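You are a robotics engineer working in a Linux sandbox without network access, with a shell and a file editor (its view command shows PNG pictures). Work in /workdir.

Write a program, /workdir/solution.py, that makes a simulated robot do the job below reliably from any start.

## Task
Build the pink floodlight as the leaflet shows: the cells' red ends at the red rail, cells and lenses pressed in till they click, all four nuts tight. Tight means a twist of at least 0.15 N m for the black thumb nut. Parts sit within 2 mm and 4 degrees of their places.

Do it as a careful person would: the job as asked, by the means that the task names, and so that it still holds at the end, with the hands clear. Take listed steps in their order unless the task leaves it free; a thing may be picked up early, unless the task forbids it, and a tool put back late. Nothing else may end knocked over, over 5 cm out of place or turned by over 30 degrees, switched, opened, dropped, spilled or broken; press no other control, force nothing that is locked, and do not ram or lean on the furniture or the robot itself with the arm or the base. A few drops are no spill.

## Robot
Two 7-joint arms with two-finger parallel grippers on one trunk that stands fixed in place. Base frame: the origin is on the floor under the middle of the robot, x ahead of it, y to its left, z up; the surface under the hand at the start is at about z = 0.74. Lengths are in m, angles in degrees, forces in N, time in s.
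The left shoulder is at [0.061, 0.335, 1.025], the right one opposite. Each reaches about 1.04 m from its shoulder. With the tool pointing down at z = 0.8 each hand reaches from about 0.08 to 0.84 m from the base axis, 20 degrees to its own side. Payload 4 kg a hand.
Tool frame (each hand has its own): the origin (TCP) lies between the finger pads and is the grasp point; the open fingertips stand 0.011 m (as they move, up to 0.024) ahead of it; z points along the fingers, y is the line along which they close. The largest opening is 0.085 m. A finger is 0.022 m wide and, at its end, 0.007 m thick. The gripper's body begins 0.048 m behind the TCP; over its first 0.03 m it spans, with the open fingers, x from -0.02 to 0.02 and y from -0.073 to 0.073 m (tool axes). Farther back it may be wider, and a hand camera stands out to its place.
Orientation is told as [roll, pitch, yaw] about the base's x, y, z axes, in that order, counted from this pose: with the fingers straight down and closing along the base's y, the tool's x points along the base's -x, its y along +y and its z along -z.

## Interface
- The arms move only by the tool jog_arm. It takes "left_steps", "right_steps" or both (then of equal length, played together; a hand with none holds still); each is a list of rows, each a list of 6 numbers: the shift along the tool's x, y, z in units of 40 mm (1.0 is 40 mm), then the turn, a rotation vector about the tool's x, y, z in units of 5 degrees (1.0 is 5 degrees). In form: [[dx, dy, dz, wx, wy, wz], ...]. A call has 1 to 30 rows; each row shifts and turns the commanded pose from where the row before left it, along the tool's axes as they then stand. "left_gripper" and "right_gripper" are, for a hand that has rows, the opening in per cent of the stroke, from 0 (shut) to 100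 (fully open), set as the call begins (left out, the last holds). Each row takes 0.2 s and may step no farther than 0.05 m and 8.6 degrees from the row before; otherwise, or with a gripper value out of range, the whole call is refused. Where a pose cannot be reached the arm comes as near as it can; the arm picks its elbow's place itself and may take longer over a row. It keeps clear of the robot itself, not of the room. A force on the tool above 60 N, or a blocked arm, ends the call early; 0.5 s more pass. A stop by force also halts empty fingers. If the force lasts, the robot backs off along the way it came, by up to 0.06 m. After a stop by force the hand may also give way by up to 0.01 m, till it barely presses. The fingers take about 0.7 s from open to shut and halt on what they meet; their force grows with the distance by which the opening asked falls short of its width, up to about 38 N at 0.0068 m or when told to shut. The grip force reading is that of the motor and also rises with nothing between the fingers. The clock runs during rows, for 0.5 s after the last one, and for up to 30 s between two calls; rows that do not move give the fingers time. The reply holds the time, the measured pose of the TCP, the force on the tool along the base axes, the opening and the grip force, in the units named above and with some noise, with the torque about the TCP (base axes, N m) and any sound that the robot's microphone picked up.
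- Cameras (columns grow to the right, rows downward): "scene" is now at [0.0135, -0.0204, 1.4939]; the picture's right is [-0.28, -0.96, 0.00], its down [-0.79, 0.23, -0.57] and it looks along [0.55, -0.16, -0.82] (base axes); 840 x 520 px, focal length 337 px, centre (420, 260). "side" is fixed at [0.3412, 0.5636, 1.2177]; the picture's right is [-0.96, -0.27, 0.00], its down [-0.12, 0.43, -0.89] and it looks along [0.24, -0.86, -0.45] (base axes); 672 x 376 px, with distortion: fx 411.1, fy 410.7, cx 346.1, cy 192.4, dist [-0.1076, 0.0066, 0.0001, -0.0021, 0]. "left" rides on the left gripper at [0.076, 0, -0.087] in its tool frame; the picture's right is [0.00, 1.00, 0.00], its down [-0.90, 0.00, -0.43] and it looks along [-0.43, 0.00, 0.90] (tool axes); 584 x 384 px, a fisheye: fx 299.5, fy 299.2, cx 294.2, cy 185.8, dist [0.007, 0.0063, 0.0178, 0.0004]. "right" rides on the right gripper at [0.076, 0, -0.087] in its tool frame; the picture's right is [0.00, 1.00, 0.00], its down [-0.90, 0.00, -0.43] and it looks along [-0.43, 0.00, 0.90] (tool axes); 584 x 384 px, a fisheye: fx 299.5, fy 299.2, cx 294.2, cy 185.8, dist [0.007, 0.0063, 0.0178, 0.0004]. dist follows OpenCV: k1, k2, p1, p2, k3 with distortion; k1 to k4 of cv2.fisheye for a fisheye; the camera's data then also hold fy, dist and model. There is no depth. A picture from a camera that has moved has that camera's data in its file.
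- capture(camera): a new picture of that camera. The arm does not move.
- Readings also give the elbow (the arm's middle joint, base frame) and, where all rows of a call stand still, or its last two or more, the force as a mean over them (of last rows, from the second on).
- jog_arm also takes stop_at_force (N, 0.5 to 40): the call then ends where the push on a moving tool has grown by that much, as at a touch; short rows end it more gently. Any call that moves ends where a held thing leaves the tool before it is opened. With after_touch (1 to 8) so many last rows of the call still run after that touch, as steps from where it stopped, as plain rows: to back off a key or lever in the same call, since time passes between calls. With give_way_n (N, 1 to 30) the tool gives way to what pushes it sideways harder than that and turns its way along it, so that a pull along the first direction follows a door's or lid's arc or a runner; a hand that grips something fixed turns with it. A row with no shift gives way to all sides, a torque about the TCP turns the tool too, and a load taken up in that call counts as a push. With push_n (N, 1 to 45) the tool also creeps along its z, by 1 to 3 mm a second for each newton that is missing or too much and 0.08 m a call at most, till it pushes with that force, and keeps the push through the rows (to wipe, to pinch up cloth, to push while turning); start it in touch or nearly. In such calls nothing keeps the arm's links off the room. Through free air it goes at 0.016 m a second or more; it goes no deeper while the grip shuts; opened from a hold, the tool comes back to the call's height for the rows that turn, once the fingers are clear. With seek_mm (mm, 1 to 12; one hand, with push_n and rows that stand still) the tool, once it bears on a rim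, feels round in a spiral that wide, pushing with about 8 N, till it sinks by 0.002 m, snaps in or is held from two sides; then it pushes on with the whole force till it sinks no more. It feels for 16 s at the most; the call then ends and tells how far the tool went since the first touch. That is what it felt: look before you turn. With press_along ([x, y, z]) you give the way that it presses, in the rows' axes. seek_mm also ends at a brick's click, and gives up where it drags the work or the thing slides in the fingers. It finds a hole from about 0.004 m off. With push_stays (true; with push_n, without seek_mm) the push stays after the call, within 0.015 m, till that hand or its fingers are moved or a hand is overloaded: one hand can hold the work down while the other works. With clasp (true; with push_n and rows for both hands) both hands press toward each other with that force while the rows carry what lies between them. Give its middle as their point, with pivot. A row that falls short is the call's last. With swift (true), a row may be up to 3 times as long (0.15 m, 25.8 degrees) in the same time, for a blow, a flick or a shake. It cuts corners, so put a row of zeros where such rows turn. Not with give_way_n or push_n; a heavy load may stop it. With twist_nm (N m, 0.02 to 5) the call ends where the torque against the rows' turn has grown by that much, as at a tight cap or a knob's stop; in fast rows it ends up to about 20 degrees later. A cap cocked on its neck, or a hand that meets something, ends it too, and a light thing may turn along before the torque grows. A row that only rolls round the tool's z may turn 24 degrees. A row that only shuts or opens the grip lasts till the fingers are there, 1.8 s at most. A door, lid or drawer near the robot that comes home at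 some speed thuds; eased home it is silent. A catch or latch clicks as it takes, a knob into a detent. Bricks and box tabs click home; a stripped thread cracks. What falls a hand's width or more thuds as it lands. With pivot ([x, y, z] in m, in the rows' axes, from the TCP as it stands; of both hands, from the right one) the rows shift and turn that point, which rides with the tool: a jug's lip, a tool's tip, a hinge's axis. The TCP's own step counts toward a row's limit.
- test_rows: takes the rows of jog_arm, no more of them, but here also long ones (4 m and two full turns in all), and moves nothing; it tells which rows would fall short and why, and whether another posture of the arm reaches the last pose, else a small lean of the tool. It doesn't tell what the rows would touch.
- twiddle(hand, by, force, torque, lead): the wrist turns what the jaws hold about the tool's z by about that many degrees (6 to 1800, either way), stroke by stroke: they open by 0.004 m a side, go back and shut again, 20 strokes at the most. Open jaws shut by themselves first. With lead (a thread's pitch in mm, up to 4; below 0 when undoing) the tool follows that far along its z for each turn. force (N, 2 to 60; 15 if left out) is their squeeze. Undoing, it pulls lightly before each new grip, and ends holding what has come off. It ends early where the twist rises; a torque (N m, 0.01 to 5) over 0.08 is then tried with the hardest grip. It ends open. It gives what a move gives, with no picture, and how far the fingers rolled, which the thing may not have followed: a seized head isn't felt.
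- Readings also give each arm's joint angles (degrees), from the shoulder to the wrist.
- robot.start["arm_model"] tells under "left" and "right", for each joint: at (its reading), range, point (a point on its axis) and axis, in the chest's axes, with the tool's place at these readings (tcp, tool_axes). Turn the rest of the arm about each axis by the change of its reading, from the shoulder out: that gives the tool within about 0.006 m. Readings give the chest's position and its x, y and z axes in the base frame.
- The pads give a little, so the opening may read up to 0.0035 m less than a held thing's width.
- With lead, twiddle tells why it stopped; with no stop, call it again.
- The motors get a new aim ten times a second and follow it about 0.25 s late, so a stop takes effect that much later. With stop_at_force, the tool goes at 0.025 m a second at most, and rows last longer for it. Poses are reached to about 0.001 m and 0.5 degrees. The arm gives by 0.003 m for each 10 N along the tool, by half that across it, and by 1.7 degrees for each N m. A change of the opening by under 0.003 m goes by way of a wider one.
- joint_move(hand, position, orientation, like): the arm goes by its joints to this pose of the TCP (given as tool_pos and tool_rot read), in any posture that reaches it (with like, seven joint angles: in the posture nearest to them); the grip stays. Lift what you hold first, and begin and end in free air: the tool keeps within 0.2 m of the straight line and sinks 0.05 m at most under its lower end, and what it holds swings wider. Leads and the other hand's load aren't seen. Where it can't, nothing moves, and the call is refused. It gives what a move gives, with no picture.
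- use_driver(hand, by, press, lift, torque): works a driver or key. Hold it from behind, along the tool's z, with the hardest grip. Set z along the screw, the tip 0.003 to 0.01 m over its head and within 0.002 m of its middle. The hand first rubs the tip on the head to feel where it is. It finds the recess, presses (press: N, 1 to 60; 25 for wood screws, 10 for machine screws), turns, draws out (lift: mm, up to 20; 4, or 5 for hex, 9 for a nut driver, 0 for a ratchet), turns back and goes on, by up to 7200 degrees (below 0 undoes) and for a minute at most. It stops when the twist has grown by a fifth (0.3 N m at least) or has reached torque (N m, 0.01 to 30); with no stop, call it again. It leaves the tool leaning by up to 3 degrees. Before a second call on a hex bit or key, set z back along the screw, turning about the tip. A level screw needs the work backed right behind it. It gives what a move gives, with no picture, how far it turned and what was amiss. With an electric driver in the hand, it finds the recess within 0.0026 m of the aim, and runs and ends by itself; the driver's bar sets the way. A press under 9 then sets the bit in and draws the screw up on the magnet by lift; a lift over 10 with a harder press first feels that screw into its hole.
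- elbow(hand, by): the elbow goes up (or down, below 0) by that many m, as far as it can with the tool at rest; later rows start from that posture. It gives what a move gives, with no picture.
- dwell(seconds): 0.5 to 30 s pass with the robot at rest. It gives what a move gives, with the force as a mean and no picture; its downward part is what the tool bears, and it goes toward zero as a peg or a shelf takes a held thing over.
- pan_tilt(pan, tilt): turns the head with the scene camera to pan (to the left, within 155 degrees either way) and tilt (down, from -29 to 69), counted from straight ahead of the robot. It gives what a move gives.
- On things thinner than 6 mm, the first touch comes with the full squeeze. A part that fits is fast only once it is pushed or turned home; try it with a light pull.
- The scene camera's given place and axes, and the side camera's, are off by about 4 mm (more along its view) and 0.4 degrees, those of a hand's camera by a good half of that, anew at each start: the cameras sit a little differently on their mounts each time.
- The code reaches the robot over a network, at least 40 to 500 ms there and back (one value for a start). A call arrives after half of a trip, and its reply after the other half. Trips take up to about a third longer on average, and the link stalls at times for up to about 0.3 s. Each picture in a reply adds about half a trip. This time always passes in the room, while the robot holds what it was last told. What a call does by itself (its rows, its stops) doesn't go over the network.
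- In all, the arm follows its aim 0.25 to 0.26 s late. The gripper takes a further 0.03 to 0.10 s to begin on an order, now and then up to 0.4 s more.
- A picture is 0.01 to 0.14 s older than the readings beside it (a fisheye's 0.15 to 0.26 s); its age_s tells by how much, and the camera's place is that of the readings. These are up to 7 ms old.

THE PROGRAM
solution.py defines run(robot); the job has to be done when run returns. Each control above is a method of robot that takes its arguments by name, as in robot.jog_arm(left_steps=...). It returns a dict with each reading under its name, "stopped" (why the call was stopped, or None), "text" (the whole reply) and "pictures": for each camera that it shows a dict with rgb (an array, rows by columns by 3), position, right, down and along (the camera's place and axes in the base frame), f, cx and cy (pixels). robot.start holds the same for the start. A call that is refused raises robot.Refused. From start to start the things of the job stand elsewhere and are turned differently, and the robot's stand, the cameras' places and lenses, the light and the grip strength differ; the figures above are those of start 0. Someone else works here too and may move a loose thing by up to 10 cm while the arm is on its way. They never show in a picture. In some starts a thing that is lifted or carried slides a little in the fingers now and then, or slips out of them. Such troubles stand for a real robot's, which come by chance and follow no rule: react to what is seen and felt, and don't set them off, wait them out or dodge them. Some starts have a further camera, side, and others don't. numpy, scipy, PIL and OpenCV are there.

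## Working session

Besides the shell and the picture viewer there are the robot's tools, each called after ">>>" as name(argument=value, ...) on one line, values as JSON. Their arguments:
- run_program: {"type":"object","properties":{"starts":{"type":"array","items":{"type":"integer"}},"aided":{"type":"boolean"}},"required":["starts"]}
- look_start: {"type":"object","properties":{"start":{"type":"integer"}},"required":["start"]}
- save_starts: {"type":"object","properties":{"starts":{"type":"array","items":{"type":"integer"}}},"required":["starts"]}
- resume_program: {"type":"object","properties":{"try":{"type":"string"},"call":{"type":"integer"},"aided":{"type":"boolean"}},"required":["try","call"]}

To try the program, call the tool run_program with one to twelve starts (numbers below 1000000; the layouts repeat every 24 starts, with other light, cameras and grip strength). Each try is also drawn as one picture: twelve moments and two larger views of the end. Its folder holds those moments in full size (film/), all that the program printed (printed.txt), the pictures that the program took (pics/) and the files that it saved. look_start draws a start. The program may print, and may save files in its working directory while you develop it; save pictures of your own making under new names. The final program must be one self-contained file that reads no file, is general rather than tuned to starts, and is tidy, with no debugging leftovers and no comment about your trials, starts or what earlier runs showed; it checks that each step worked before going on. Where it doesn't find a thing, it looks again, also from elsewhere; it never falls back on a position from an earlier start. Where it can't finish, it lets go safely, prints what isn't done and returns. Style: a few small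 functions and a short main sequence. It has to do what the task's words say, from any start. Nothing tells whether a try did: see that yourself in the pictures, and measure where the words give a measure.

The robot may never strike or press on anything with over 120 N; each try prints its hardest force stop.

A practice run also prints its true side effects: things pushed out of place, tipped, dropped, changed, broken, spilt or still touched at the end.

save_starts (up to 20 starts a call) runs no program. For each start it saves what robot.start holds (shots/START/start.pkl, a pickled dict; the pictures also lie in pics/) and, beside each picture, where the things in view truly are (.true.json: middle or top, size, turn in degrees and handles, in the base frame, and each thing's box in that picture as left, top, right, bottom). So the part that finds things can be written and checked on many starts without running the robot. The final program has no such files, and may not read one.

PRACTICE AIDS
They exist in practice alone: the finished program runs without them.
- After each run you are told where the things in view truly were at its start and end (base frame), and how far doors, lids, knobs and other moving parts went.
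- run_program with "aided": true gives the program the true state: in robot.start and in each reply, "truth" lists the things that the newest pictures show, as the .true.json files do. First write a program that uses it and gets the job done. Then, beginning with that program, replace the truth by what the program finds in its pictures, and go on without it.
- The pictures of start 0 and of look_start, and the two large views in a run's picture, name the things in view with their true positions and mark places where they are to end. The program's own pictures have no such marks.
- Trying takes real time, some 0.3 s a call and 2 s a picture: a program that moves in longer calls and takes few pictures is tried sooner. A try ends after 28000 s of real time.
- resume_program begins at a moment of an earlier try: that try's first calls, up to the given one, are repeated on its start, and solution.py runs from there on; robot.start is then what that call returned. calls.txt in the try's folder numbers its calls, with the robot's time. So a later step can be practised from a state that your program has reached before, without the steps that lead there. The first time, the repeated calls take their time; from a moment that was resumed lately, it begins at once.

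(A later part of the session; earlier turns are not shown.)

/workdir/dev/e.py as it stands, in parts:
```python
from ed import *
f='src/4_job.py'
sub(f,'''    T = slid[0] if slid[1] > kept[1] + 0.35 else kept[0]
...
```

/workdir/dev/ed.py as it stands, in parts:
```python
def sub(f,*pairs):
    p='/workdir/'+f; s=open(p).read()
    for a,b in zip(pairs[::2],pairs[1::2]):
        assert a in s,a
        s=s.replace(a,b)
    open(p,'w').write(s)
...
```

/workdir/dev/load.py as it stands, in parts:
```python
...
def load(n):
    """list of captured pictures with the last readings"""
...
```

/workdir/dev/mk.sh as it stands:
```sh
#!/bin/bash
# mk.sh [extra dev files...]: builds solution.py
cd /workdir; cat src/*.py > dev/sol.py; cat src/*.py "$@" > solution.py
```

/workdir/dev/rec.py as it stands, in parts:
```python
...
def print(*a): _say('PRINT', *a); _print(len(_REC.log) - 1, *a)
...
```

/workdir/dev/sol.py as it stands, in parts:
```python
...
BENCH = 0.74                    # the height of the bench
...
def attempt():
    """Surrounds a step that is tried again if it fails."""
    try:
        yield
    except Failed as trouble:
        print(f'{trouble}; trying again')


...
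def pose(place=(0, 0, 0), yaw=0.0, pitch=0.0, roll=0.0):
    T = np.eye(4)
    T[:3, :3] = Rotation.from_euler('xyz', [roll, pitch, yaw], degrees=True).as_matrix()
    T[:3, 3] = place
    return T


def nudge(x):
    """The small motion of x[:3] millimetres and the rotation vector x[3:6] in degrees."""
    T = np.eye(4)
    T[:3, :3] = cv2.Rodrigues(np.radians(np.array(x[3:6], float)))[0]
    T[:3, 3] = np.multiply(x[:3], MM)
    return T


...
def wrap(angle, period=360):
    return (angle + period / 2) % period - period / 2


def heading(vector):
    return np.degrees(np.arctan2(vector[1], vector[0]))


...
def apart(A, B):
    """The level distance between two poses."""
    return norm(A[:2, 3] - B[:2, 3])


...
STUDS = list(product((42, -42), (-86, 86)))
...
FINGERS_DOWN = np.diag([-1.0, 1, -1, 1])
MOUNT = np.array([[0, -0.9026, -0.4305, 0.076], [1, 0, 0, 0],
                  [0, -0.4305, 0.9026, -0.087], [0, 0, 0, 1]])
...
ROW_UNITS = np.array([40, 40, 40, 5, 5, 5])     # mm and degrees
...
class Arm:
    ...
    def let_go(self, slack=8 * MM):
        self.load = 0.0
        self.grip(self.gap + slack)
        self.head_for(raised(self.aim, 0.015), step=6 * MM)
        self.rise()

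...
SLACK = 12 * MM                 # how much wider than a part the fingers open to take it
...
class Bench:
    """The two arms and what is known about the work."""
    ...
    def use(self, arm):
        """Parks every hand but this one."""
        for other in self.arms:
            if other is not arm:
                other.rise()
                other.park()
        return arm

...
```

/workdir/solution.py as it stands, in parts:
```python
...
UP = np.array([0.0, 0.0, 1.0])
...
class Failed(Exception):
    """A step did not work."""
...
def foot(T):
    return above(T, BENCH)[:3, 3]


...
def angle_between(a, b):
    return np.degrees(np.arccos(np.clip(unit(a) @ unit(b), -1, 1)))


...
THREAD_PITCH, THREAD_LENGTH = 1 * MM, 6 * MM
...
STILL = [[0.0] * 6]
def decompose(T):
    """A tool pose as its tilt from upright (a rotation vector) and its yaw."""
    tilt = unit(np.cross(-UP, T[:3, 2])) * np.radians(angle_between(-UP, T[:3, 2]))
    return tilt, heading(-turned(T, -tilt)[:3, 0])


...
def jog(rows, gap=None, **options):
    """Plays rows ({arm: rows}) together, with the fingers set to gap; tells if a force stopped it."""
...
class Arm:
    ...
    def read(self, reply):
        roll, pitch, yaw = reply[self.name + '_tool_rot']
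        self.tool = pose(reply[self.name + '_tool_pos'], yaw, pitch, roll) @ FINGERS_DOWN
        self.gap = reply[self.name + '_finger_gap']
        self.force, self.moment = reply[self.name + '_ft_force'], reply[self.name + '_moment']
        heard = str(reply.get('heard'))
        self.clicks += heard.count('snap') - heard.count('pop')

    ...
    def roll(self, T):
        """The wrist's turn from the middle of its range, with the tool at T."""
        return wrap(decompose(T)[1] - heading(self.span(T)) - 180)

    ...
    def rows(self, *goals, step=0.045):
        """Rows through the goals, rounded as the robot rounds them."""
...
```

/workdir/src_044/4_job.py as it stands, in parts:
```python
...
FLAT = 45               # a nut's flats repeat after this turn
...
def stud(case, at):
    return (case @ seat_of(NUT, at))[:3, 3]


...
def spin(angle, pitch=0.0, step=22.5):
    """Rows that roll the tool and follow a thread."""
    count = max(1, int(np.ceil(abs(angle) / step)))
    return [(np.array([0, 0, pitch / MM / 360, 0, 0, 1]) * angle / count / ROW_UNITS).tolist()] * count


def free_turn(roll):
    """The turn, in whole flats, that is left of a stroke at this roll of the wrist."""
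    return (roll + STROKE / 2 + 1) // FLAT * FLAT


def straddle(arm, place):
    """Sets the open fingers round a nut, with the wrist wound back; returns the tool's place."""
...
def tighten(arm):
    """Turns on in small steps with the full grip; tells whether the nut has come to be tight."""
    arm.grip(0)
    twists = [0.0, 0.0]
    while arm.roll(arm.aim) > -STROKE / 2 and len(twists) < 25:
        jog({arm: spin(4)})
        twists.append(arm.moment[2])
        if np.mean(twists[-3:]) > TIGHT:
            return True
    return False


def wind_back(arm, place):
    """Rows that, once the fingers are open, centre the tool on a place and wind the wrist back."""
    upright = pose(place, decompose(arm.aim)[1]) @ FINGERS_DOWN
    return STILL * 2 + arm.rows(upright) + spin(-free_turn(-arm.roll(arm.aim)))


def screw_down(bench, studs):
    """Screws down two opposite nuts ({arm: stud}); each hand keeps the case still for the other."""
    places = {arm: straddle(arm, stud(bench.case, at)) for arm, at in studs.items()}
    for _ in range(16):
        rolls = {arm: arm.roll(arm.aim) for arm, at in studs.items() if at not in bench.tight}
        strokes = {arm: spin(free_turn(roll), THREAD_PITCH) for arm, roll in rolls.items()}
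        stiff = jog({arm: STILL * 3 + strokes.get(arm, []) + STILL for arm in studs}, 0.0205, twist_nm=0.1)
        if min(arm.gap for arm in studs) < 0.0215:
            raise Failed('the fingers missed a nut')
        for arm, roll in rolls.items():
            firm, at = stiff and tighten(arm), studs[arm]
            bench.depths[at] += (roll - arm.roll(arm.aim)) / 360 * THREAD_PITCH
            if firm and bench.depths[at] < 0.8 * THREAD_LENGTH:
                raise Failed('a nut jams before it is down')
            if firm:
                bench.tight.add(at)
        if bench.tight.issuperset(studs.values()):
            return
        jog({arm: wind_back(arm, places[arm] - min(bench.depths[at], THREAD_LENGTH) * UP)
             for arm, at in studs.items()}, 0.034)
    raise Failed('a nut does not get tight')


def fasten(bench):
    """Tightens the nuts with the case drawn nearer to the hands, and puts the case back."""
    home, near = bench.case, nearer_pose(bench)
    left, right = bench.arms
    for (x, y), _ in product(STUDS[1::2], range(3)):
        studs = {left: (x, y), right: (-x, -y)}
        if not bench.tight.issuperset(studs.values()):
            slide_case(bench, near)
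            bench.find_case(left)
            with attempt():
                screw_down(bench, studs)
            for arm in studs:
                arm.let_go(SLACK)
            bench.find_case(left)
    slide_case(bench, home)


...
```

>>> resume_program(try="044_start108", call=542, aided=true)

```text
start 108: the program ran to its end; ended at 1022 s after 41 calls; force stops 0; side effects: none; picture: runs/045_start108/film.png
truly, at the start (base frame, m): floodlight case middle [0.754, -0.193, 0.775], turned -90.0 degrees; lamp board middle [0.644, -0.431, 0.748], turned -75.0 degrees; pink filter middle [0.795, -0.419, 0.746], turned -95.0 degrees; front frame middle [0.794, 0.032, 0.751], turned -90.0 degrees; lithium cell middle [0.57, 0.163, 0.749], turned -52.0 degrees; lithium cell middle [0.553, -0.003, 0.749], turned 55.0 degrees; lithium cell middle [0.67, -0.045, 0.749], turned 56.0 degrees; lamp lens middle [0.504, -0.098, 0.749], turned -94.0 degrees; lamp lens middle [0.56, -0.083, 0.749], turned -162.0 degrees; lamp lens middle [0.564, -0.175, 0.749], turned -81.0 degrees; lamp lens middle [0.622, -0.059, 0.749], turned 117.0 degrees; lamp lens middle [0.59, -0.124, 0.749], turned -80.0 degrees; lamp lens middle [0.658, -0.104, 0.749], turned -95.0 degrees; black thumb nut middle [0.539, -0.214, 0.748], turned -111.0 degrees; black thumb nut middle [0.554, -0.319, 0.748], turned 21.0 degrees; black thumb nut middle [0.603, -0.256, 0.748], turned -101.0 degrees
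truly, at the end (base frame, m): floodlight case middle [0.628, -0.151, 0.775], turned -73.0 degrees; lamp board middle [0.629, -0.151, 0.776], turned 107.0 degrees; pink filter middle [0.629, -0.151, 0.796], turned -73.0 degrees; front frame middle [0.627, -0.151, 0.807], turned -73.0 degrees; lithium cell middle [0.628, -0.151, 0.757], turned -73.0 degrees; lithium cell middle [0.617, -0.115, 0.757], turned -73.0 degrees; lithium cell middle [0.64, -0.188, 0.757], turned -73.0 degrees; lamp lens middle [0.618, -0.196, 0.779], turned -71.0 degrees; lamp lens middle [0.606, -0.158, 0.779], turned -173.0 degrees; lamp lens middle [0.594, -0.12, 0.779], turned -67.0 degrees; lamp lens middle [0.64, -0.106, 0.779], turned 102.0 degrees; lamp lens middle [0.664, -0.182, 0.779], turned -90.0 degrees; lamp lens middle [0.652, -0.144, 0.779], turned -96.0 degrees; black thumb nut middle [0.614, -0.246, 0.809], turned -119.0 degrees; black thumb nut middle [0.563, -0.082, 0.81], turned 96.0 degrees; black thumb nut middle [0.694, -0.221, 0.809], turned -107.0 degrees
left [ 0.5672 -0.0771  0.8293] 0.0226 [-0.4, 0.6, 0.66] roll -6.509258748424514 (187.0, 0.81, [0.801, 0.818], 0)
right [ 0.6929 -0.2214  0.8308] 0.0235 [0.31, -0.64, 0.59] roll 130.7223833531316 (-34.0, 0.809, [0.801, 0.818], 0)
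1.8: 0.70 gap 0.0230 (185.0, 0.81, [0.801, 0.818], 0)
3.2: 0.75 gap 0.0232 (185.0, 0.81, [0.801, 0.818], 0)
4.4: 0.76 gap 0.0232 (184.0, 0.81, [0.801, 0.818], 0)
6.6: 0.01 gap 0.0229 (178.0, 0.81, [0.801, 0.818], 0)
8.3: -0.10 gap 0.0229 (176.0, 0.81, [0.801, 0.818], 0)
9.7: 0.03 gap 0.0229 (175.0, 0.81, [0.801, 0.818], 0)
11.2: -0.12 gap 0.0229 (173.0, 0.81, [0.801, 0.818], 0)
12.6: 0.02 gap 0.0229 (172.0, 0.81, [0.801, 0.818], 0)
14.2: -0.04 gap 0.0229 (170.0, 0.81, [0.801, 0.818], 0)
15.7: -0.01 gap 0.0229 (169.0, 0.81, [0.801, 0.818], 0)
```

```bash
cd /workdir; ls runs/045_start108/pics runs/045_start108/film | head -50; python - <<'E'
from PIL import Image
import glob
fs=sorted(glob.glob('/workdir/runs/045_start108/pics/*.png'))
l=[f for f in fs if 'left' in f]; r=[f for f in fs if 'right' in f]; s=[f for f in fs if 'scene' in f]
ims=[Image.open(l[0]).resize((876,576)),Image.open(r[0]).resize((876,576)),Image.open(s[0]).resize((876,542)),Image.open(l[-1]).resize((876,576))]
S=Image.new('RGB',(1752,1152))
for i,im in enumerate(ims): S.paste(im,(876*(i%2),576*(i//2)))
S.save('/workdir/v/a.png')
E
```

```text
runs/045_start108/film:
00_0s.png
01_57s.png
02_112s.png
03_177s.png
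04_281s.png
05_435s.png
06_669s.png
07_833s.png
08_992s.png
09_999s.png
10_1007s.png
11_1022s.png

runs/045_start108/pics:
599_left.json
599_left.png
600_scene.json
600_scene.png
601_right.json
601_right.png
602_scene.json
602_scene.png
605_left.json
605_left.png
606_scene.json
606_scene.png
608_left.json
608_left.png
609_scene.json
609_scene.png
611_left.json
611_left.png
612_scene.json
612_scene.png
614_left.json
614_left.png
615_scene.json
615_scene.png
617_left.json
617_left.png
618_scene.json
618_scene.png
620_left.json
620_left.png
621_scene.json
621_scene.png
623_left.json
623_left.png
624_scene.json
```

View /workdir/v/a.png

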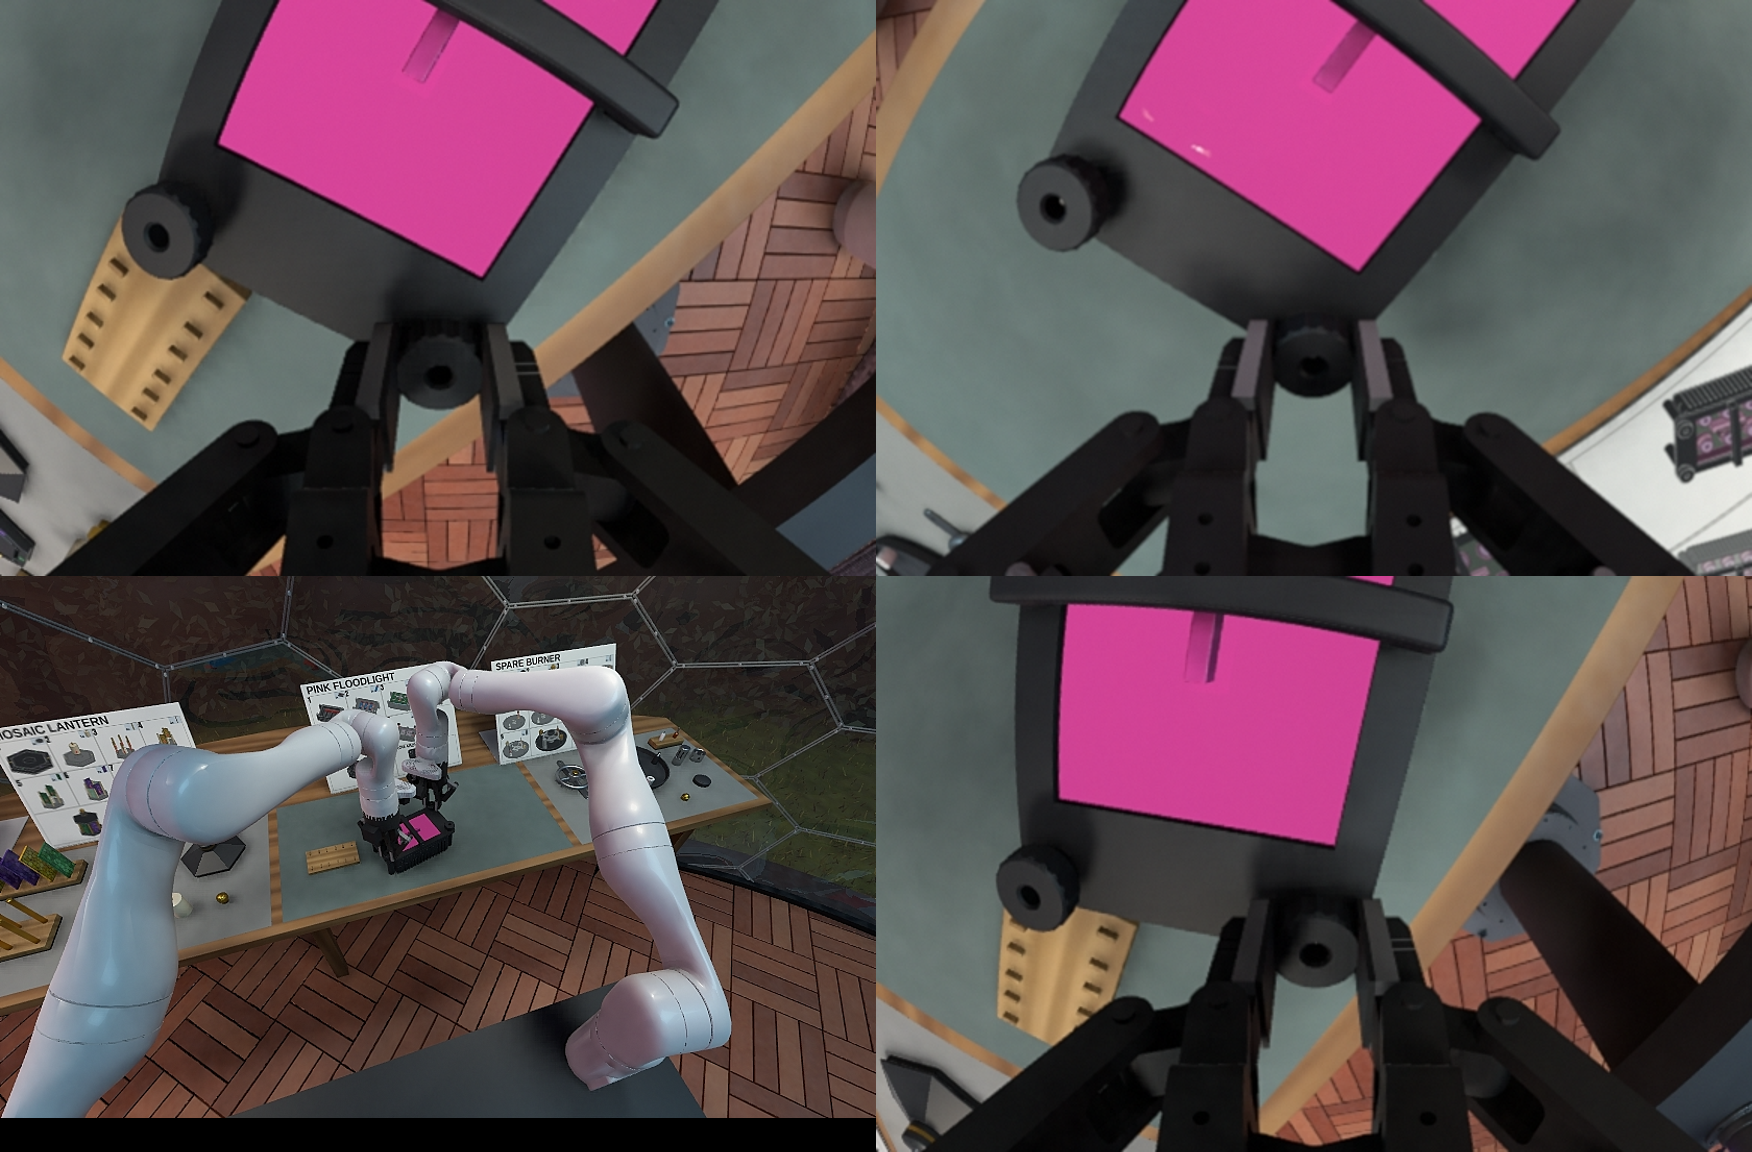

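```bash
cd /workdir; ls runs/043_start90 runs/037_start66 runs/034_start54; sed -n 70,90p dev/rec.py; python - <<'E'
import glob,re
# tighten sequences in the runs without recorder, from the calls' durations
for run in ('039','044'):
    for d in sorted(glob.glob(f'/workdir/runs/{run}_start*'),key=lambda s:int(s.split('start')[1])):
        L=[l.split() for l in open(d+'/calls.txt')]
        t=[float(l[1]) for l in L]; dt=[0]+[b-a for a,b in zip(t,t[1:])]
        s=''.join('c' if l[3]!='jog_arm' else 'L' if x>1.3 else '.' for l,x in zip(L,dt))
        print(d[14:], [re.sub(r'L{5,}',lambda m:'L%d '%len(m.group()),m) for m in re.findall(r'[L.]{22,}',s)])
E
```

```text
runs/034_start54:
calls.txt
film
film.png
fits.pkl
log.pkl
pics
printed.txt
solution.py
states.pkl
trace.txt

runs/037_start66:
calls.txt
film
film.png
fits.pkl
log.pkl
pics
printed.txt
solution.py
states.pkl
trace.txt

runs/043_start90:
calls.txt
film
film.png
fits.pkl
log.pkl
pics
printed.txt
solution.py
states.pkl
trace.txt
    try: _run(_REC)
    except Exception: _say(_tb.format_exc()); print('CRASH', _tb.format_exc().strip().split('\n')[-1][:150])
    finally:
        _pickle.dump(_REC.log, open('log.pkl', 'wb')); _pickle.dump(_REC.states, open('states.pkl', 'wb')); _pickle.dump(_FITS, open('fits.pkl', 'wb')); open('trace.txt', 'w').write('\n'.join(_T) + '\n')
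        _print('real', round(_time.time() - _REC.t0), 'cpu', round(_time.process_time()))
039_start78 ['L19 ...............LL..LLL', 'L17 ......L.......LL.LLL']
039_start79 ['L17 ......L.....L...............LL.LLL', 'L17 ...........L.......L..L.L']
039_start80 []
039_start81 ['L17 ...........L....L.LL.L', 'L18 .................L..L.L']
039_start82 ['L17 ..................LLL.L.L', 'L18 ........L......L.LL.L']
039_start83 ['L17 ..........L........L..L.L', 'L17 ...................L..L.L']
039_start84 ['L17 .....................L..L.L', 'L17 ....................L..L.L']
039_start85 ['L17 ....................L..L.L', 'L17 ..................L..L.L']
039_start86 ['L17 .....L............LL..L.L', 'L17 ........L.......L..L.L']
039_start87 ['L17 ................L..L.L', 'L17 ..L.........L....LL.LL.L']
039_start88 ['L17 .................L..L.L', 'L17 ......L.......L..LLL']
039_start89 ['L17 ......L..........LLL.L.L', 'L17 ............L.LL.L']
044_start100 ['L17 .L.....L.......L......L.LL.L', 'L17 .................LLL.L.L']
044_start101 ['L17 ...............L7 ', 'L17 .......L.............L7 ']
044_start102 ['L17 ..........L......L6 ', 'L17 ........................L..LLL']
044_start103 ['L17 ..............L....LLLL.L', 'L17 .............L..L.L']
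044_start104 ['L17 .................L.LL.L', 'L17 ............................L..L.L']
044_start105 ['L17 ....................L..L.L', 'L18 .....................LL.LL.L']
044_start106 ['L17 .....L..........L6 ', 'L17 ........L.......LL.LLL']
044_start107 ['L17 ........L................L..L.L', 'L17 .L................LL..L.L']
044_start108 ['L17 ......................LL.L.L', 'L17 .........LL...LL..L.L']
044_start109 ['L17 .................L..L.L', 'L18 ......L...L.....L..L.L']
044_start110 ['L17 ..................LL.LLL', 'L17 .......L.......LL.LLL']
044_start111 ['L17 .L.............LLL.LLL', 'L17 ...............LL.L.L']
```

```bash
cd /workdir/dev && cat > t60.py <<'E'
import glob,pickle,sys
from sol import *
def tool(r,n):
    a,b,c=r[n+'_tool_rot']; return pose(r[n+'_tool_pos'],c,b,a)@FINGERS_DOWN
lat=[]
for run in sys.argv[1:]:
  for d in sorted(glob.glob(f'/workdir/runs/{run}_start*')):
    log=pickle.load(open(d+'/log.pkl','rb'))
    near=(9,0); mx=(0,0); prev=None
    for i,(name,kw,r) in enumerate(log):
        if 'left_tool_pos' not in r: continue
        L,R=tool(r,'left'),tool(r,'right')
        if apart(L,R)<.21 and max(L[2,3],R[2,3])<.845:
            P={'left':prev[0],'right':prev[1]} if prev else None
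            if P and name=='jog_arm' and not r['stopped']:
                for k in range(max(len(kw.get('left_steps',[])),len(kw.get('right_steps',[])))):
                    for h in range(4):
                        for n in P:
                            if n+'_steps' in kw: P[n]=P[n]@nudge(np.array(kw[n+'_steps'][k])*ROW_UNITS/4)
                        near=min(near,(norm(((P['left']-P['right'])@MOUNT)[:3,3]),i))
            near=min(near,(norm(((L-R)@MOUNT)[:3,3]),i))
            for n in ('left','right'):
                if n+'_steps' in kw and len(kw[n+'_steps'])==1 and n+'_gripper' not in kw:
                    m=r[n+'_moment']; lat.append((norm(m[:2]),m[2])); mx=max(mx,(norm(m[:2]),i))
        prev=(L,R)
    print(d[14:],'nearest cameras %.0f mm at %d'%(near[0]*1000,near[1]),' max lateral %.2f at %d'%mx)
lat=np.array(lat); print(np.percentile(lat[:,0],[50,90,99,100]))
E
python t60.py 026 030 034 037 043
```

```text
026_start30 nearest cameras 131 mm at 641  max lateral 0.00 at 0
026_start31 nearest cameras 129 mm at 481  max lateral 0.00 at 0
026_start32 nearest cameras 9000 mm at 0  max lateral 0.00 at 0
026_start33 nearest cameras 131 mm at 491  max lateral 0.00 at 0
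026_start34 nearest cameras 127 mm at 459  max lateral 0.00 at 0
026_start35 nearest cameras 132 mm at 455  max lateral 0.00 at 0
026_start36 nearest cameras 63 mm at 492  max lateral 0.00 at 0
026_start37 nearest cameras 9000 mm at 0  max lateral 0.00 at 0
026_start38 nearest cameras 133 mm at 496  max lateral 0.00 at 0
026_start39 nearest cameras 114 mm at 462  max lateral 0.00 at 0
026_start40 nearest cameras 127 mm at 455  max lateral 0.00 at 0
026_start41 nearest cameras 130 mm at 441  max lateral 0.00 at 0
030_start42 nearest cameras 127 mm at 496  max lateral 0.00 at 0
030_start43 nearest cameras 128 mm at 489  max lateral 0.00 at 0
030_start44 nearest cameras 129 mm at 507  max lateral 0.00 at 0
030_start45 nearest cameras 130 mm at 538  max lateral 0.00 at 0
030_start46 nearest cameras 85 mm at 529  max lateral 0.00 at 0
030_start47 nearest cameras 127 mm at 517  max lateral 0.00 at 0
030_start48 nearest cameras 55 mm at 524  max lateral 0.00 at 0
030_start49 nearest cameras 130 mm at 487  max lateral 0.00 at 0
030_start50 nearest cameras 130 mm at 487  max lateral 0.00 at 0
030_start51 nearest cameras 127 mm at 504  max lateral 0.00 at 0
030_start52 nearest cameras 131 mm at 505  max lateral 0.00 at 0
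030_start53 nearest cameras 127 mm at 568  max lateral 0.00 at 0
034_start54 nearest cameras 129 mm at 522  max lateral 0.00 at 0
034_start55 nearest cameras 130 mm at 511  max lateral 0.00 at 0
034_start56 nearest cameras 127 mm at 509  max lateral 0.00 at 0
034_start57 nearest cameras 131 mm at 513  max lateral 0.00 at 0
034_start58 nearest cameras 129 mm at 489  max lateral 0.00 at 0
034_start59 nearest cameras 131 mm at 456  max lateral 0.00 at 0
034_start60 nearest cameras 42 mm at 522  max lateral 0.00 at 0
034_start61 nearest cameras 129 mm at 512  max lateral 0.00 at 0
034_start62 nearest cameras 131 mm at 494  max lateral 0.00 at 0
034_start63 nearest cameras 130 mm at 491  max lateral 0.00 at 0
034_start64 nearest cameras 126 mm at 554  max lateral 0.00 at 0
034_start65 nearest cameras 129 mm at 511  max lateral 0.00 at 0
037_start66 nearest cameras 127 mm at 501  max lateral 0.18 at 469
037_start67 nearest cameras 127 mm at 543  max lateral 0.23 at 555
037_start68 nearest cameras 128 mm at 503  max lateral 0.23 at 473
037_start69 nearest cameras 130 mm at 523  max lateral 0.22 at 547
037_start70 nearest cameras 127 mm at 520  max lateral 0.13 at 533
037_start71 nearest cameras 127 mm at 552  max lateral 0.14 at 525
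037_start72 nearest cameras 68 mm at 587  max lateral 0.16 at 578
037_start73 nearest cameras 130 mm at 509  max lateral 0.19 at 517
037_start74 nearest cameras 130 mm at 502  max lateral 0.22 at 465
037_start75 nearest cameras 126 mm at 550  max lateral 0.17 at 522
037_start76 nearest cameras 132 mm at 455  max lateral 0.24 at 516
037_start77 nearest cameras 128 mm at 594  max lateral 0.18 at 613
043_start79 nearest cameras 130 mm at 508  max lateral 0.25 at 490
043_start80 nearest cameras 126 mm at 535  max lateral 0.20 at 507
043_start90 nearest cameras 127 mm at 544  max lateral 0.19 at 563
043_start91 nearest cameras 127 mm at 696  max lateral 0.21 at 717
043_start92 nearest cameras 129 mm at 492  max lateral 0.19 at 465
043_start93 nearest cameras 129 mm at 532  max lateral 0.21 at 504
043_start94 nearest cameras 126 mm at 503  max lateral 0.16 at 523
043_start95 nearest cameras 127 mm at 526  max lateral 0.21 at 494
043_start96 nearest cameras 81 mm at 606  max lateral 0.22 at 545
043_start97 nearest cameras 130 mm at 501  max lateral 0.25 at 478
043_start98 nearest cameras 130 mm at 583  max lateral 0.23 at 602
043_start99 nearest cameras 127 mm at 547  max lateral 0.20 at 516
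[0.07211103 0.15293786 0.22741472 0.25298221]
```

```bash
cd /workdir/dev && cat > t61.py <<'E'
import pickle,sys
from sol import *
def tool(r,n):
    a,b,c=r[n+'_tool_rot']; return pose(r[n+'_tool_pos'],c,b,a)@FINGERS_DOWN
for a in sys.argv[1:]:
    d,lo,hi=a.split(':'); log=pickle.load(open(f'/workdir/runs/{d}/log.pkl','rb')); print(d)
    for i in range(int(lo),int(hi)+1):
        name,kw,r=log[i]; L,R=tool(r,'left'),tool(r,'right'); line=heading((R-L)[:3,3])
        print(' ',i,len(kw.get('left_steps',[])),len(kw.get('right_steps',[])),'off %.0f %.0f'%(wrap(heading(L[:3,0])-line),wrap(heading(R[:3,0])-line-180)),r['left_moment'],r['right_moment'],r['left_finger_gap'],r['right_finger_gap'],str(r['stopped'] or '')[:45])
E
python t61.py 026_start36:488:495 030_start48:521:527 034_start60:518:526
```

```text
026_start36
  488 0 14 off -153 119 [0.07, -0.04, 0.02] [0.09, -0.06, -0.25] 0.023 0.0229 stopped in row 4 (right hand): the torque gre
  489 0 12 off -153 116 [0.11, -0.09, -0.02] [-0.1, 0.16, -0.12] 0.023 0.0229 stopped in row 3 (right hand): the torque gre
  490 17 17 off 162 27 [-0.03, 0.02, 0.02] [0.03, -0.01, 0.01] 0.0339 0.0338 
  491 18 18 off -35 27 [0.03, -0.1, -0.07] [0.01, -0.03, 0.02] 0.0231 0.0234 stopped in row 13 (left hand): the torque gre
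  492 1 0 off -34 27 [-0.02, -0.01, 0.04] [0.02, -0.05, -0.03] 0.0231 0.0234 
  493 21 0 off -48 27 [0.1, -0.11, -0.21] [-0.03, 0.0, -0.02] 0.0231 0.0234 stopped in row 5 (left hand): the torque grew
  494 21 0 off -50 27 [-0.08, 0.28, -0.05] [0.09, 0.01, -0.01] 0.0231 0.0234 stopped in row 2 (left hand): the torque grew
  495 1 1 off -50 27 [0.02, 0.01, -0.02] [0.01, -0.02, 0.02] 0.0361 0.0356 
030_start48
  521 0 21 off 82 19 [-0.13, 0.02, 0.03] [-0.01, -0.02, -0.26] 0.0248 0.0229 stopped in row 2 (right hand): the torque gre
  522 5 5 off 127 19 [0.03, 0.0, -0.02] [-0.03, -0.02, 0.0] 0.0345 0.0339 
  523 16 16 off -27 20 [0.02, 0.06, -0.04] [0.02, -0.11, 0.15] 0.0239 0.0233 stopped in row 11 (left hand): the torque gre
  524 1 0 off -27 20 [0.01, 0.24, 0.07] [0.06, -0.1, 0.08] 0.0239 0.0233 
  525 21 0 off -35 20 [0.06, 0.26, 0.06] [-0.04, -0.06, 0.02] 0.0239 0.0233 stopped in row 3 (left hand): the torque grew
  526 21 0 off -37 20 [-0.06, -0.08, -0.23] [0.04, -0.07, 0.16] 0.0231 0.0233 stopped in row 2 (left hand): the torque grew
  527 1 1 off -37 20 [0.01, 0.01, 0.01] [0.03, -0.01, 0.0] 0.0363 0.0365 
034_start60
  518 0 17 off -155 137 [0.07, -0.07, -0.02] [-0.06, -0.01, -0.13] 0.0232 0.0233 stopped in row 2 (right hand): the torque gre
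  519 17 17 off 161 3 [0.01, 0.01, 0.03] [0.01, -0.01, 0.02] 0.0342 0.0343 
  520 18 18 off 11 3 [0.02, 0.0, -0.02] [0.02, 0.03, -0.04] 0.0233 0.0231 stopped in row 11 (left hand): the torque gre
  521 1 0 off 11 3 [0.04, 0.02, 0.0] [0.02, 0.09, -0.02] 0.0233 0.0231 
  522 21 0 off -3 4 [-0.25, 0.13, -0.04] [0.04, -0.05, 0.01] 0.0233 0.0231 stopped in row 5 (left hand): the torque grew
  523 21 0 off -5 4 [-0.06, -0.17, -0.11] [-0.01, -0.04, -0.04] 0.0233 0.0231 stopped in row 2 (left hand): the torque grew
  524 1 0 off -5 4 [0.04, -0.02, 0.0] [0.01, -0.04, 0.0] 0.0353 0.0231 
  525 5 0 off -5 4 [0.04, 0.03, -0.03] [-0.03, 0.06, -0.01] 0.0353 0.0231 
  526 3 0 off -5 4 [-0.03, 0.01, 0.0] [-0.04, 0.07, -0.03] 0.0353 0.0231 
```

```bash
cd /workdir/dev && python - <<'E'
from ed import *
f='src/4_job.py'
sub(f, """        twists.append(arm.moment[2])
""", """        if norm(arm.moment[:2]) > 0.4:
            raise Failed(f'the {arm.name} hand met something beside its nut')
        twists.append(arm.moment[2])
""")
s=open('/workdir/'+f).read()
a=s.index('def wind_back'); b=s.index('def fasten')
s=s[:a]+'''def recentre(arm, place):
    """Rows that, once the fingers are open, set the tool upright at a place."""
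    return STILL * 2 + arm.rows(pose(place, decompose(arm.aim)[1]) @ FINGERS_DOWN)


def wind_back(bench, studs):
    """Winds the open hands back; one that is done turns its camera out of the other's way instead."""
    for arm in in_the_way(bench, studs):
        jog({arm: spin(np.copysign(3 * FLAT, arm.roll(arm.aim)))})
    jog({arm: spin(-free_turn(-arm.roll(arm.aim))) for arm, at in studs.items() if at not in bench.tight})


def in_the_way(bench, studs):
    """The hands that are done and whose camera stands where the other hand's has to pass."""
    return [arm for arm, at in studs.items()
            if at in bench.tight and angle_between(arm.aim[:3, 0], foot(bench.case) - foot(arm.aim)) < 55]


def screw_down(bench, studs):
    """Screws down two opposite nuts ({arm: stud}); each hand keeps the case still for the other."""
    places = {arm: straddle(arm, stud(bench.case, at)) for arm, at in studs.items()}
    for _ in range(16):
        wind_back(bench, studs)
        rolls = {arm: arm.roll(arm.aim) for arm, at in studs.items() if at not in bench.tight}
        strokes = {arm: spin(free_turn(roll), THREAD_PITCH) for arm, roll in rolls.items()}
        stiff = jog({arm: STILL * 3 + strokes.get(arm, []) + STILL for arm in studs}, 0.0205, twist_nm=0.1)
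        if min(arm.gap for arm in studs) < 0.0215:
            raise Failed('the fingers missed a nut')
        for arm in list(rolls)[::-1]:       # with the right hand first, the cameras never face each other
            firm, at = stiff and not in_the_way(bench, studs) and tighten(arm), studs[arm]
            bench.depths[at] += (rolls[arm] - arm.roll(arm.aim)) / 360 * THREAD_PITCH
            if firm and bench.depths[at] < 0.8 * THREAD_LENGTH:
                raise Failed('a nut jams before it is down')
            if firm:
                bench.tight.add(at)
        if bench.tight.issuperset(studs.values()):
            return
        jog({arm: recentre(arm, places[arm] - min(bench.depths[at], THREAD_LENGTH) * UP)
             for arm, at in studs.items()}, 0.034)
    raise Failed('a nut does not get tight')


'''+s[b:]
# define before use, for the reader
i=s.index('def wind_back'); j=s.index('def in_the_way'); k=s.index('def screw_down')
s=s[:i]+s[j:k]+s[i:j]+s[k:]
open('/workdir/'+f,'w').write(s)
E
cd /workdir && dev/mk.sh && python dev/lint.py; awk 'length>110' solution.py; diff src/4_job.py src_044/4_job.py; grep -h TIGHTEN runs/043_start9[0-6]/trace.txt | cut -c1-140; cd dev; python t61.py 043_start96:584:610 | cut -c1-130
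```

```text
unused ['run']
502,503d501
<         if norm(arm.moment[:2]) > 0.4:
<             raise Failed(f'the {arm.name} hand met something beside its nut')
510,525c508,511
< def recentre(arm, place):
<     """Rows that, once the fingers are open, set the tool upright at a place."""
<     return STILL * 2 + arm.rows(pose(place, decompose(arm.aim)[1]) @ FINGERS_DOWN)
< 
< 
< def in_the_way(bench, studs):
<     """The hands that are done and whose camera stands where the other hand's has to pass."""
<     return [arm for arm, at in studs.items()
<             if at in bench.tight and angle_between(arm.aim[:3, 0], foot(bench.case) - foot(arm.aim)) < 55]
< 
< 
< def wind_back(bench, studs):
<     """Winds the open hands back; one that is done turns its camera out of the other's way instead."""
<     for arm in in_the_way(bench, studs):
<         jog({arm: spin(np.copysign(3 * FLAT, arm.roll(arm.aim)))})
<     jog({arm: spin(-free_turn(-arm.roll(arm.aim))) for arm, at in studs.items() if at not in bench.tight})
---
> def wind_back(arm, place):
>     """Rows that, once the fingers are open, centre the tool on a place and wind the wrist back."""
>     upright = pose(place, decompose(arm.aim)[1]) @ FINGERS_DOWN
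>     return STILL * 2 + arm.rows(upright) + spin(-free_turn(-arm.roll(arm.aim)))
532d517
<         wind_back(bench, studs)
538,540c523,525
<         for arm in list(rolls)[::-1]:       # with the right hand first, the cameras never face each other
<             firm, at = stiff and not in_the_way(bench, studs) and tighten(arm), studs[arm]
<             bench.depths[at] += (rolls[arm] - arm.roll(arm.aim)) / 360 * THREAD_PITCH
---
>         for arm, roll in rolls.items():
>             firm, at = stiff and tighten(arm), studs[arm]
>             bench.depths[at] += (roll - arm.roll(arm.aim)) / 360 * THREAD_PITCH
547c532
<         jog({arm: recentre(arm, places[arm] - min(bench.depths[at], THREAD_LENGTH) * UP)
---
>         jog({arm: wind_back(arm, places[arm] - min(bench.depths[at], THREAD_LENGTH) * UP)
511 TIGHTEN left True grip 23.7 gap 0.0232 2 8 5 9 11 9 14 21 28 35
518 TIGHTEN right True grip 22.1 gap 0.0231 10 14 15 23 34 31
554 TIGHTEN left True grip 22.7 gap 0.0236 12 13 12 25 29 28
563 TIGHTEN right True grip 23.4 gap 0.0234 10 4 15 17 18 29 25 36
659 TIGHTEN left True grip 19.7 gap 0.0232 10 6 16 18 19 23 22 30
672 TIGHTEN right True grip 15.7 gap 0.0231 15 8 12 11 10 0 -1 12 16 23 21 31
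707 TIGHTEN left True grip 18.8 gap 0.023 9 13 29 27 22
720 TIGHTEN right True grip 19.5 gap 0.0236 -2 3 5 1 10 9 16 18 23 26 22 42
466 TIGHTEN left True grip 37.2 gap 0.0242 17 20 23 22 39
473 TIGHTEN right True grip 36.4 gap 0.0232 9 10 19 22 26 28
513 TIGHTEN left True grip 34.3 gap 0.0234 2 3 12 2 2 10 14 22 26 27
520 TIGHTEN right True grip 37.0 gap 0.0246 4 4 20 22 23 30
500 TIGHTEN left True grip 32.8 gap 0.0233 5 7 -1 2 5 9 12 14 11 17 16 26 36
505 TIGHTEN right True grip 33.5 gap 0.0229 10 19 26 35
544 TIGHTEN left True grip 33.5 gap 0.0231 0 7 5 10 11 23 19 29 30
548 TIGHTEN right True grip 33.4 gap 0.0234 28 28 30
472 TIGHTEN left True grip 33.6 gap 0.0232 2 0 8 9 13 12 13 5 -4 9 21 18 19 32 37
478 TIGHTEN right True grip 39.2 gap 0.023 -1 20 16 28 32
513 TIGHTEN left True grip 38.9 gap 0.0244 11 20 23 20 32
523 TIGHTEN right True grip 39.1 gap 0.0231 -2 4 6 11 9 16 22 29 26
497 TIGHTEN left True grip 34.1 gap 0.0233 4 13 19 18 22 29 41
507 TIGHTEN right True grip 33.3 gap 0.0233 10 13 6 7 12 28 24 14 38
552 TIGHTEN left True grip 34.1 gap 0.0231 1 -1 1 1 1 -3 2 7 6 6 9 20 16 30 41
558 TIGHTEN right True grip 33.8 gap 0.0232 10 14 20 21 34
551 TIGHTEN left True grip 31.5 gap 0.0234 11 5 14 4 12 24 28 38
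562 TIGHTEN right True grip 28.0 gap 0.0232 8 11 15 15 3 -1 12 27 29 28
598 TIGHTEN left False grip 31.7 gap 0.0231 2 2 3 0 0 3
604 TIGHTEN right True grip 31.4 gap 0.0227 7 11 16 26 33
614 TIGHTEN left True grip 30.8 gap 0.0234 5 17 22 16 25 18 39
043_start96
  584 17 17 off 128 33 [-0.02, 0.0, -0.02] [-0.03, 0.02, -0.01] 0.0339 0.0336 
  585 18 18 off -141 78 [0.07, 0.01, -0.02] [0.0, 0.0, -0.01] 0.0233 0.0232 
  586 17 17 off 129 33 [0.03, 0.0, 0.0] [-0.02, -0.02, 0.0] 0.034 0.0333 
  587 18 18 off -142 77 [-0.03, 0.02, -0.04] [-0.12, 0.02, -0.04] 0.0233 0.0233 
  588 17 17 off 128 33 [-0.01, 0.0, 0.0] [0.0, 0.0, 0.0] 0.0334 0.0336 
  589 18 18 off -141 77 [-0.01, 0.02, -0.01] [0.02, -0.03, -0.01] 0.0229 0.0231 
  590 17 17 off 128 33 [0.04, -0.01, -0.01] [-0.04, -0.05, 0.01] 0.0342 0.0336 
  591 18 18 off -133 131 [0.06, 0.01, 0.0] [0.04, 0.01, -0.09] 0.0231 0.0233 stopped in row 16 (right hand): the torque gr
  592 1 0 off -133 132 [0.01, 0.02, -0.02] [0.06, -0.02, -0.06] 0.0231 0.0233 
  593 1 0 off -136 132 [0.06, 0.03, 0.02] [0.06, 0.02, -0.06] 0.0231 0.0233 
  594 1 0 off -140 132 [0.0, -0.02, 0.02] [0.04, 0.06, -0.04] 0.0231 0.0233 
  595 1 0 off -144 132 [0.0, 0.02, 0.03] [0.04, 0.02, -0.06] 0.0231 0.0233 
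  596 1 0 off -148 132 [0.04, -0.03, 0.0] [0.04, 0.04, -0.04] 0.0231 0.0233 
  597 1 0 off -152 132 [0.01, 0.0, 0.0] [0.06, 0.03, -0.09] 0.0231 0.0233 
  598 1 0 off -156 132 [0.05, 0.07, 0.03] [0.06, -0.02, -0.04] 0.0231 0.0233 
  599 0 1 off -156 132 [-0.03, 0.03, 0.0] [0.04, -0.1, -0.03] 0.0231 0.0233 
  600 0 1 off -156 129 [-0.01, 0.02, -0.01] [-0.03, 0.03, 0.07] 0.0231 0.0233 
  601 0 1 off -156 124 [0.02, 0.01, 0.02] [0.05, -0.03, 0.11] 0.0231 0.0233 
  602 0 1 off -156 121 [-0.07, -0.02, 0.0] [0.0, -0.07, 0.16] 0.0231 0.0233 
  603 0 1 off -156 117 [-0.03, 0.01, 0.01] [0.04, -0.08, 0.26] 0.0231 0.0233 
  604 0 1 off -156 113 [-0.09, -0.03, 0.02] [0.01, -0.1, 0.33] 0.0231 0.0227 
  605 17 17 off 158 21 [0.02, -0.03, 0.0] [0.0, -0.03, -0.01] 0.0344 0.0346 
  606 16 16 off -52 22 [0.01, 0.04, 0.01] [-0.06, -0.02, 0.04] 0.0234 0.0233 stopped in row 14 (left hand): the torque gre
  607 1 0 off -52 22 [-0.01, -0.09, -0.04] [0.02, -0.01, 0.06] 0.0234 0.0233 
  608 1 0 off -55 22 [0.01, -0.08, 0.05] [0.05, 0.04, 0.06] 0.0234 0.0233 
  609 1 0 off -59 22 [-0.04, -0.06, 0.17] [-0.03, -0.03, 0.01] 0.0234 0.0233 
  610 1 0 off -63 22 [-0.14, -0.12, 0.22] [0.05, 0.01, 0.0] 0.0234 0.0233 
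```

```bash
cd /workdir && cat > dev/x9.py <<'E'


def run(robot):
    bench = Bench(robot); left, right = bench.arms
    def truth():
        t = robot.capture(camera='left')['truth'] + robot.capture(camera='scene')['truth']
        c = [o for o in t if o['name'] == 'floodlight case'][0]; f = [o for o in t if o['name'] == 'front frame'][0]
        bench.case = pose((*c['centre'][:2], BENCH), c['yaw'] + 90) @ pose((-0.001, 0, 0))
        print({(round(o['centre'][0], 2), round(o['yaw'] - c['yaw']), o['centre'][2]) for o in t if 'nut' in o['name']})
    studs = {left: (-42, 86), right: (42, -86)}
    with attempt():
        print(tighten(left))
    for arm in studs: arm.let_go(SLACK)
    bench.use(left); truth()
    bench.tight = set(STUDS) - {(-42, 86)}; bench.depths = dict.fromkeys(STUDS, 0.0056)
    screw_down(bench, studs)
    for arm in studs: arm.let_go(SLACK)
    bench.use(left); truth()
E
dev/mk.sh dev/x9.py dev/rec.py
```

```text
(no output)
```

>>> resume_program(try="044_start108", call=542, aided=true)

```text
start 108: the program ran to its end; ended at 1063 s after 44 calls; force stops 0; side effects: none; picture: runs/046_start108/film.png
truly, at the start (base frame, m): floodlight case middle [0.754, -0.193, 0.775], turned -90.0 degrees; lamp board middle [0.644, -0.431, 0.748], turned -75.0 degrees; pink filter middle [0.795, -0.419, 0.746], turned -95.0 degrees; front frame middle [0.794, 0.032, 0.751], turned -90.0 degrees; lithium cell middle [0.57, 0.163, 0.749], turned -52.0 degrees; lithium cell middle [0.553, -0.003, 0.749], turned 55.0 degrees; lithium cell middle [0.67, -0.045, 0.749], turned 56.0 degrees; lamp lens middle [0.504, -0.098, 0.749], turned -94.0 degrees; lamp lens middle [0.56, -0.083, 0.749], turned -162.0 degrees;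 lamp lens middle [0.564, -0.175, 0.749], turned -81.0 degrees; lamp lens middle [0.622, -0.059, 0.749], turned 117.0 degrees; lamp lens middle [0.59, -0.124, 0.749], turned -80.0 degrees; lamp lens middle [0.658, -0.104, 0.749], turned -95.0 degrees; black thumb nut middle [0.539, -0.214, 0.748], turned -111.0 degrees; black thumb nut middle [0.554, -0.319, 0.748], turned 21.0 degrees; black thumb nut middle [0.603, -0.256, 0.748], turned -101.0 degrees
truly, at the end (base frame, m): floodlight case middle [0.629, -0.149, 0.775], turned -73.0 degrees; pink filter middle [0.629, -0.149, 0.796], turned -73.0 degrees; front frame middle [0.628, -0.149, 0.807], turned -73.0 degrees; black thumb nut middle [0.613, -0.244, 0.809], turned -120.0 degrees; black thumb nut middle [0.564, -0.079, 0.809], turned 28.0 degrees; black thumb nut middle [0.693, -0.219, 0.809], turned -107.0 degrees; black thumb nut middle [0.644, -0.055, 0.809], turned -102.0 degrees; cell holder middle [0.654, 0.057, 0.747], turned -90.0 degrees; brass thumb nut middle [0.579, -0.733, 0.751], turned -90.0 degrees; brass knob middle [0.604, 0.317, 0.753], turned -90.0 degrees; floodlight leaflet middle [1.001, -0.175, 0.873], turned -88.0 degrees
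2 the left hand met something beside its nut; trying again
12 {(0.69, -34, 0.809), (0.58, -16, 0.751), (0.57, 182, 0.81), (0.61, -47, 0.809), (0.65, -29, 0.809)}
44 {(0.69, -34, 0.809), (0.64, -29, 0.809), (0.56, 101, 0.809), (0.58, -17, 0.751), (0.61, -47, 0.809)}
real 274 cpu 1
```

```bash
cd /workdir && grep TIGHTEN runs/046_start108/trace.txt; cd dev; python t61.py 046_start108:15:23 | cut -c1-130; cd ..; dev/mk.sh dev/rec.py
```

```text
 34 TIGHTEN left True grip 21.7 gap 0.0236 15 19 19 19 23 22 17 8 8 4 -3 18 26 33
046_start108
  15 0 22 off 163 34 [0.0, -0.01, -0.01] [0.02, 0.01, -0.04] 0.0364 0.0355 
  16 0 12 off 163 34 [0.0, 0.03, -0.04] [0.03, -0.01, -0.02] 0.0364 0.0355 
  17 0 6 off 163 -101 [0.0, -0.01, 0.01] [0.0, 0.02, 0.01] 0.0364 0.0355 
  18 1 0 off 163 -101 [-0.01, -0.02, 0.01] [0.01, 0.01, 0.02] 0.0364 0.0355 
  19 18 18 off 104 -101 [-0.02, -0.05, -0.02] [0.0, 0.01, 0.0] 0.0243 0.0248 stopped in row 7 (left hand): the torque grew
  20 1 0 off 104 -101 [-0.04, -0.02, 0.01] [-0.02, 0.01, 0.01] 0.0243 0.0248 
  21 1 0 off 100 -101 [-0.02, -0.01, 0.15] [-0.08, -0.06, 0.01] 0.0243 0.0248 
  22 1 0 off 96 -101 [-0.03, -0.04, 0.19] [0.02, 0.02, -0.01] 0.0243 0.0248 
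  23 1 0 off 92 -101 [0.0, -0.06, 0.19] [-0.03, 0.02, -0.03] 0.0243 0.0248 
```

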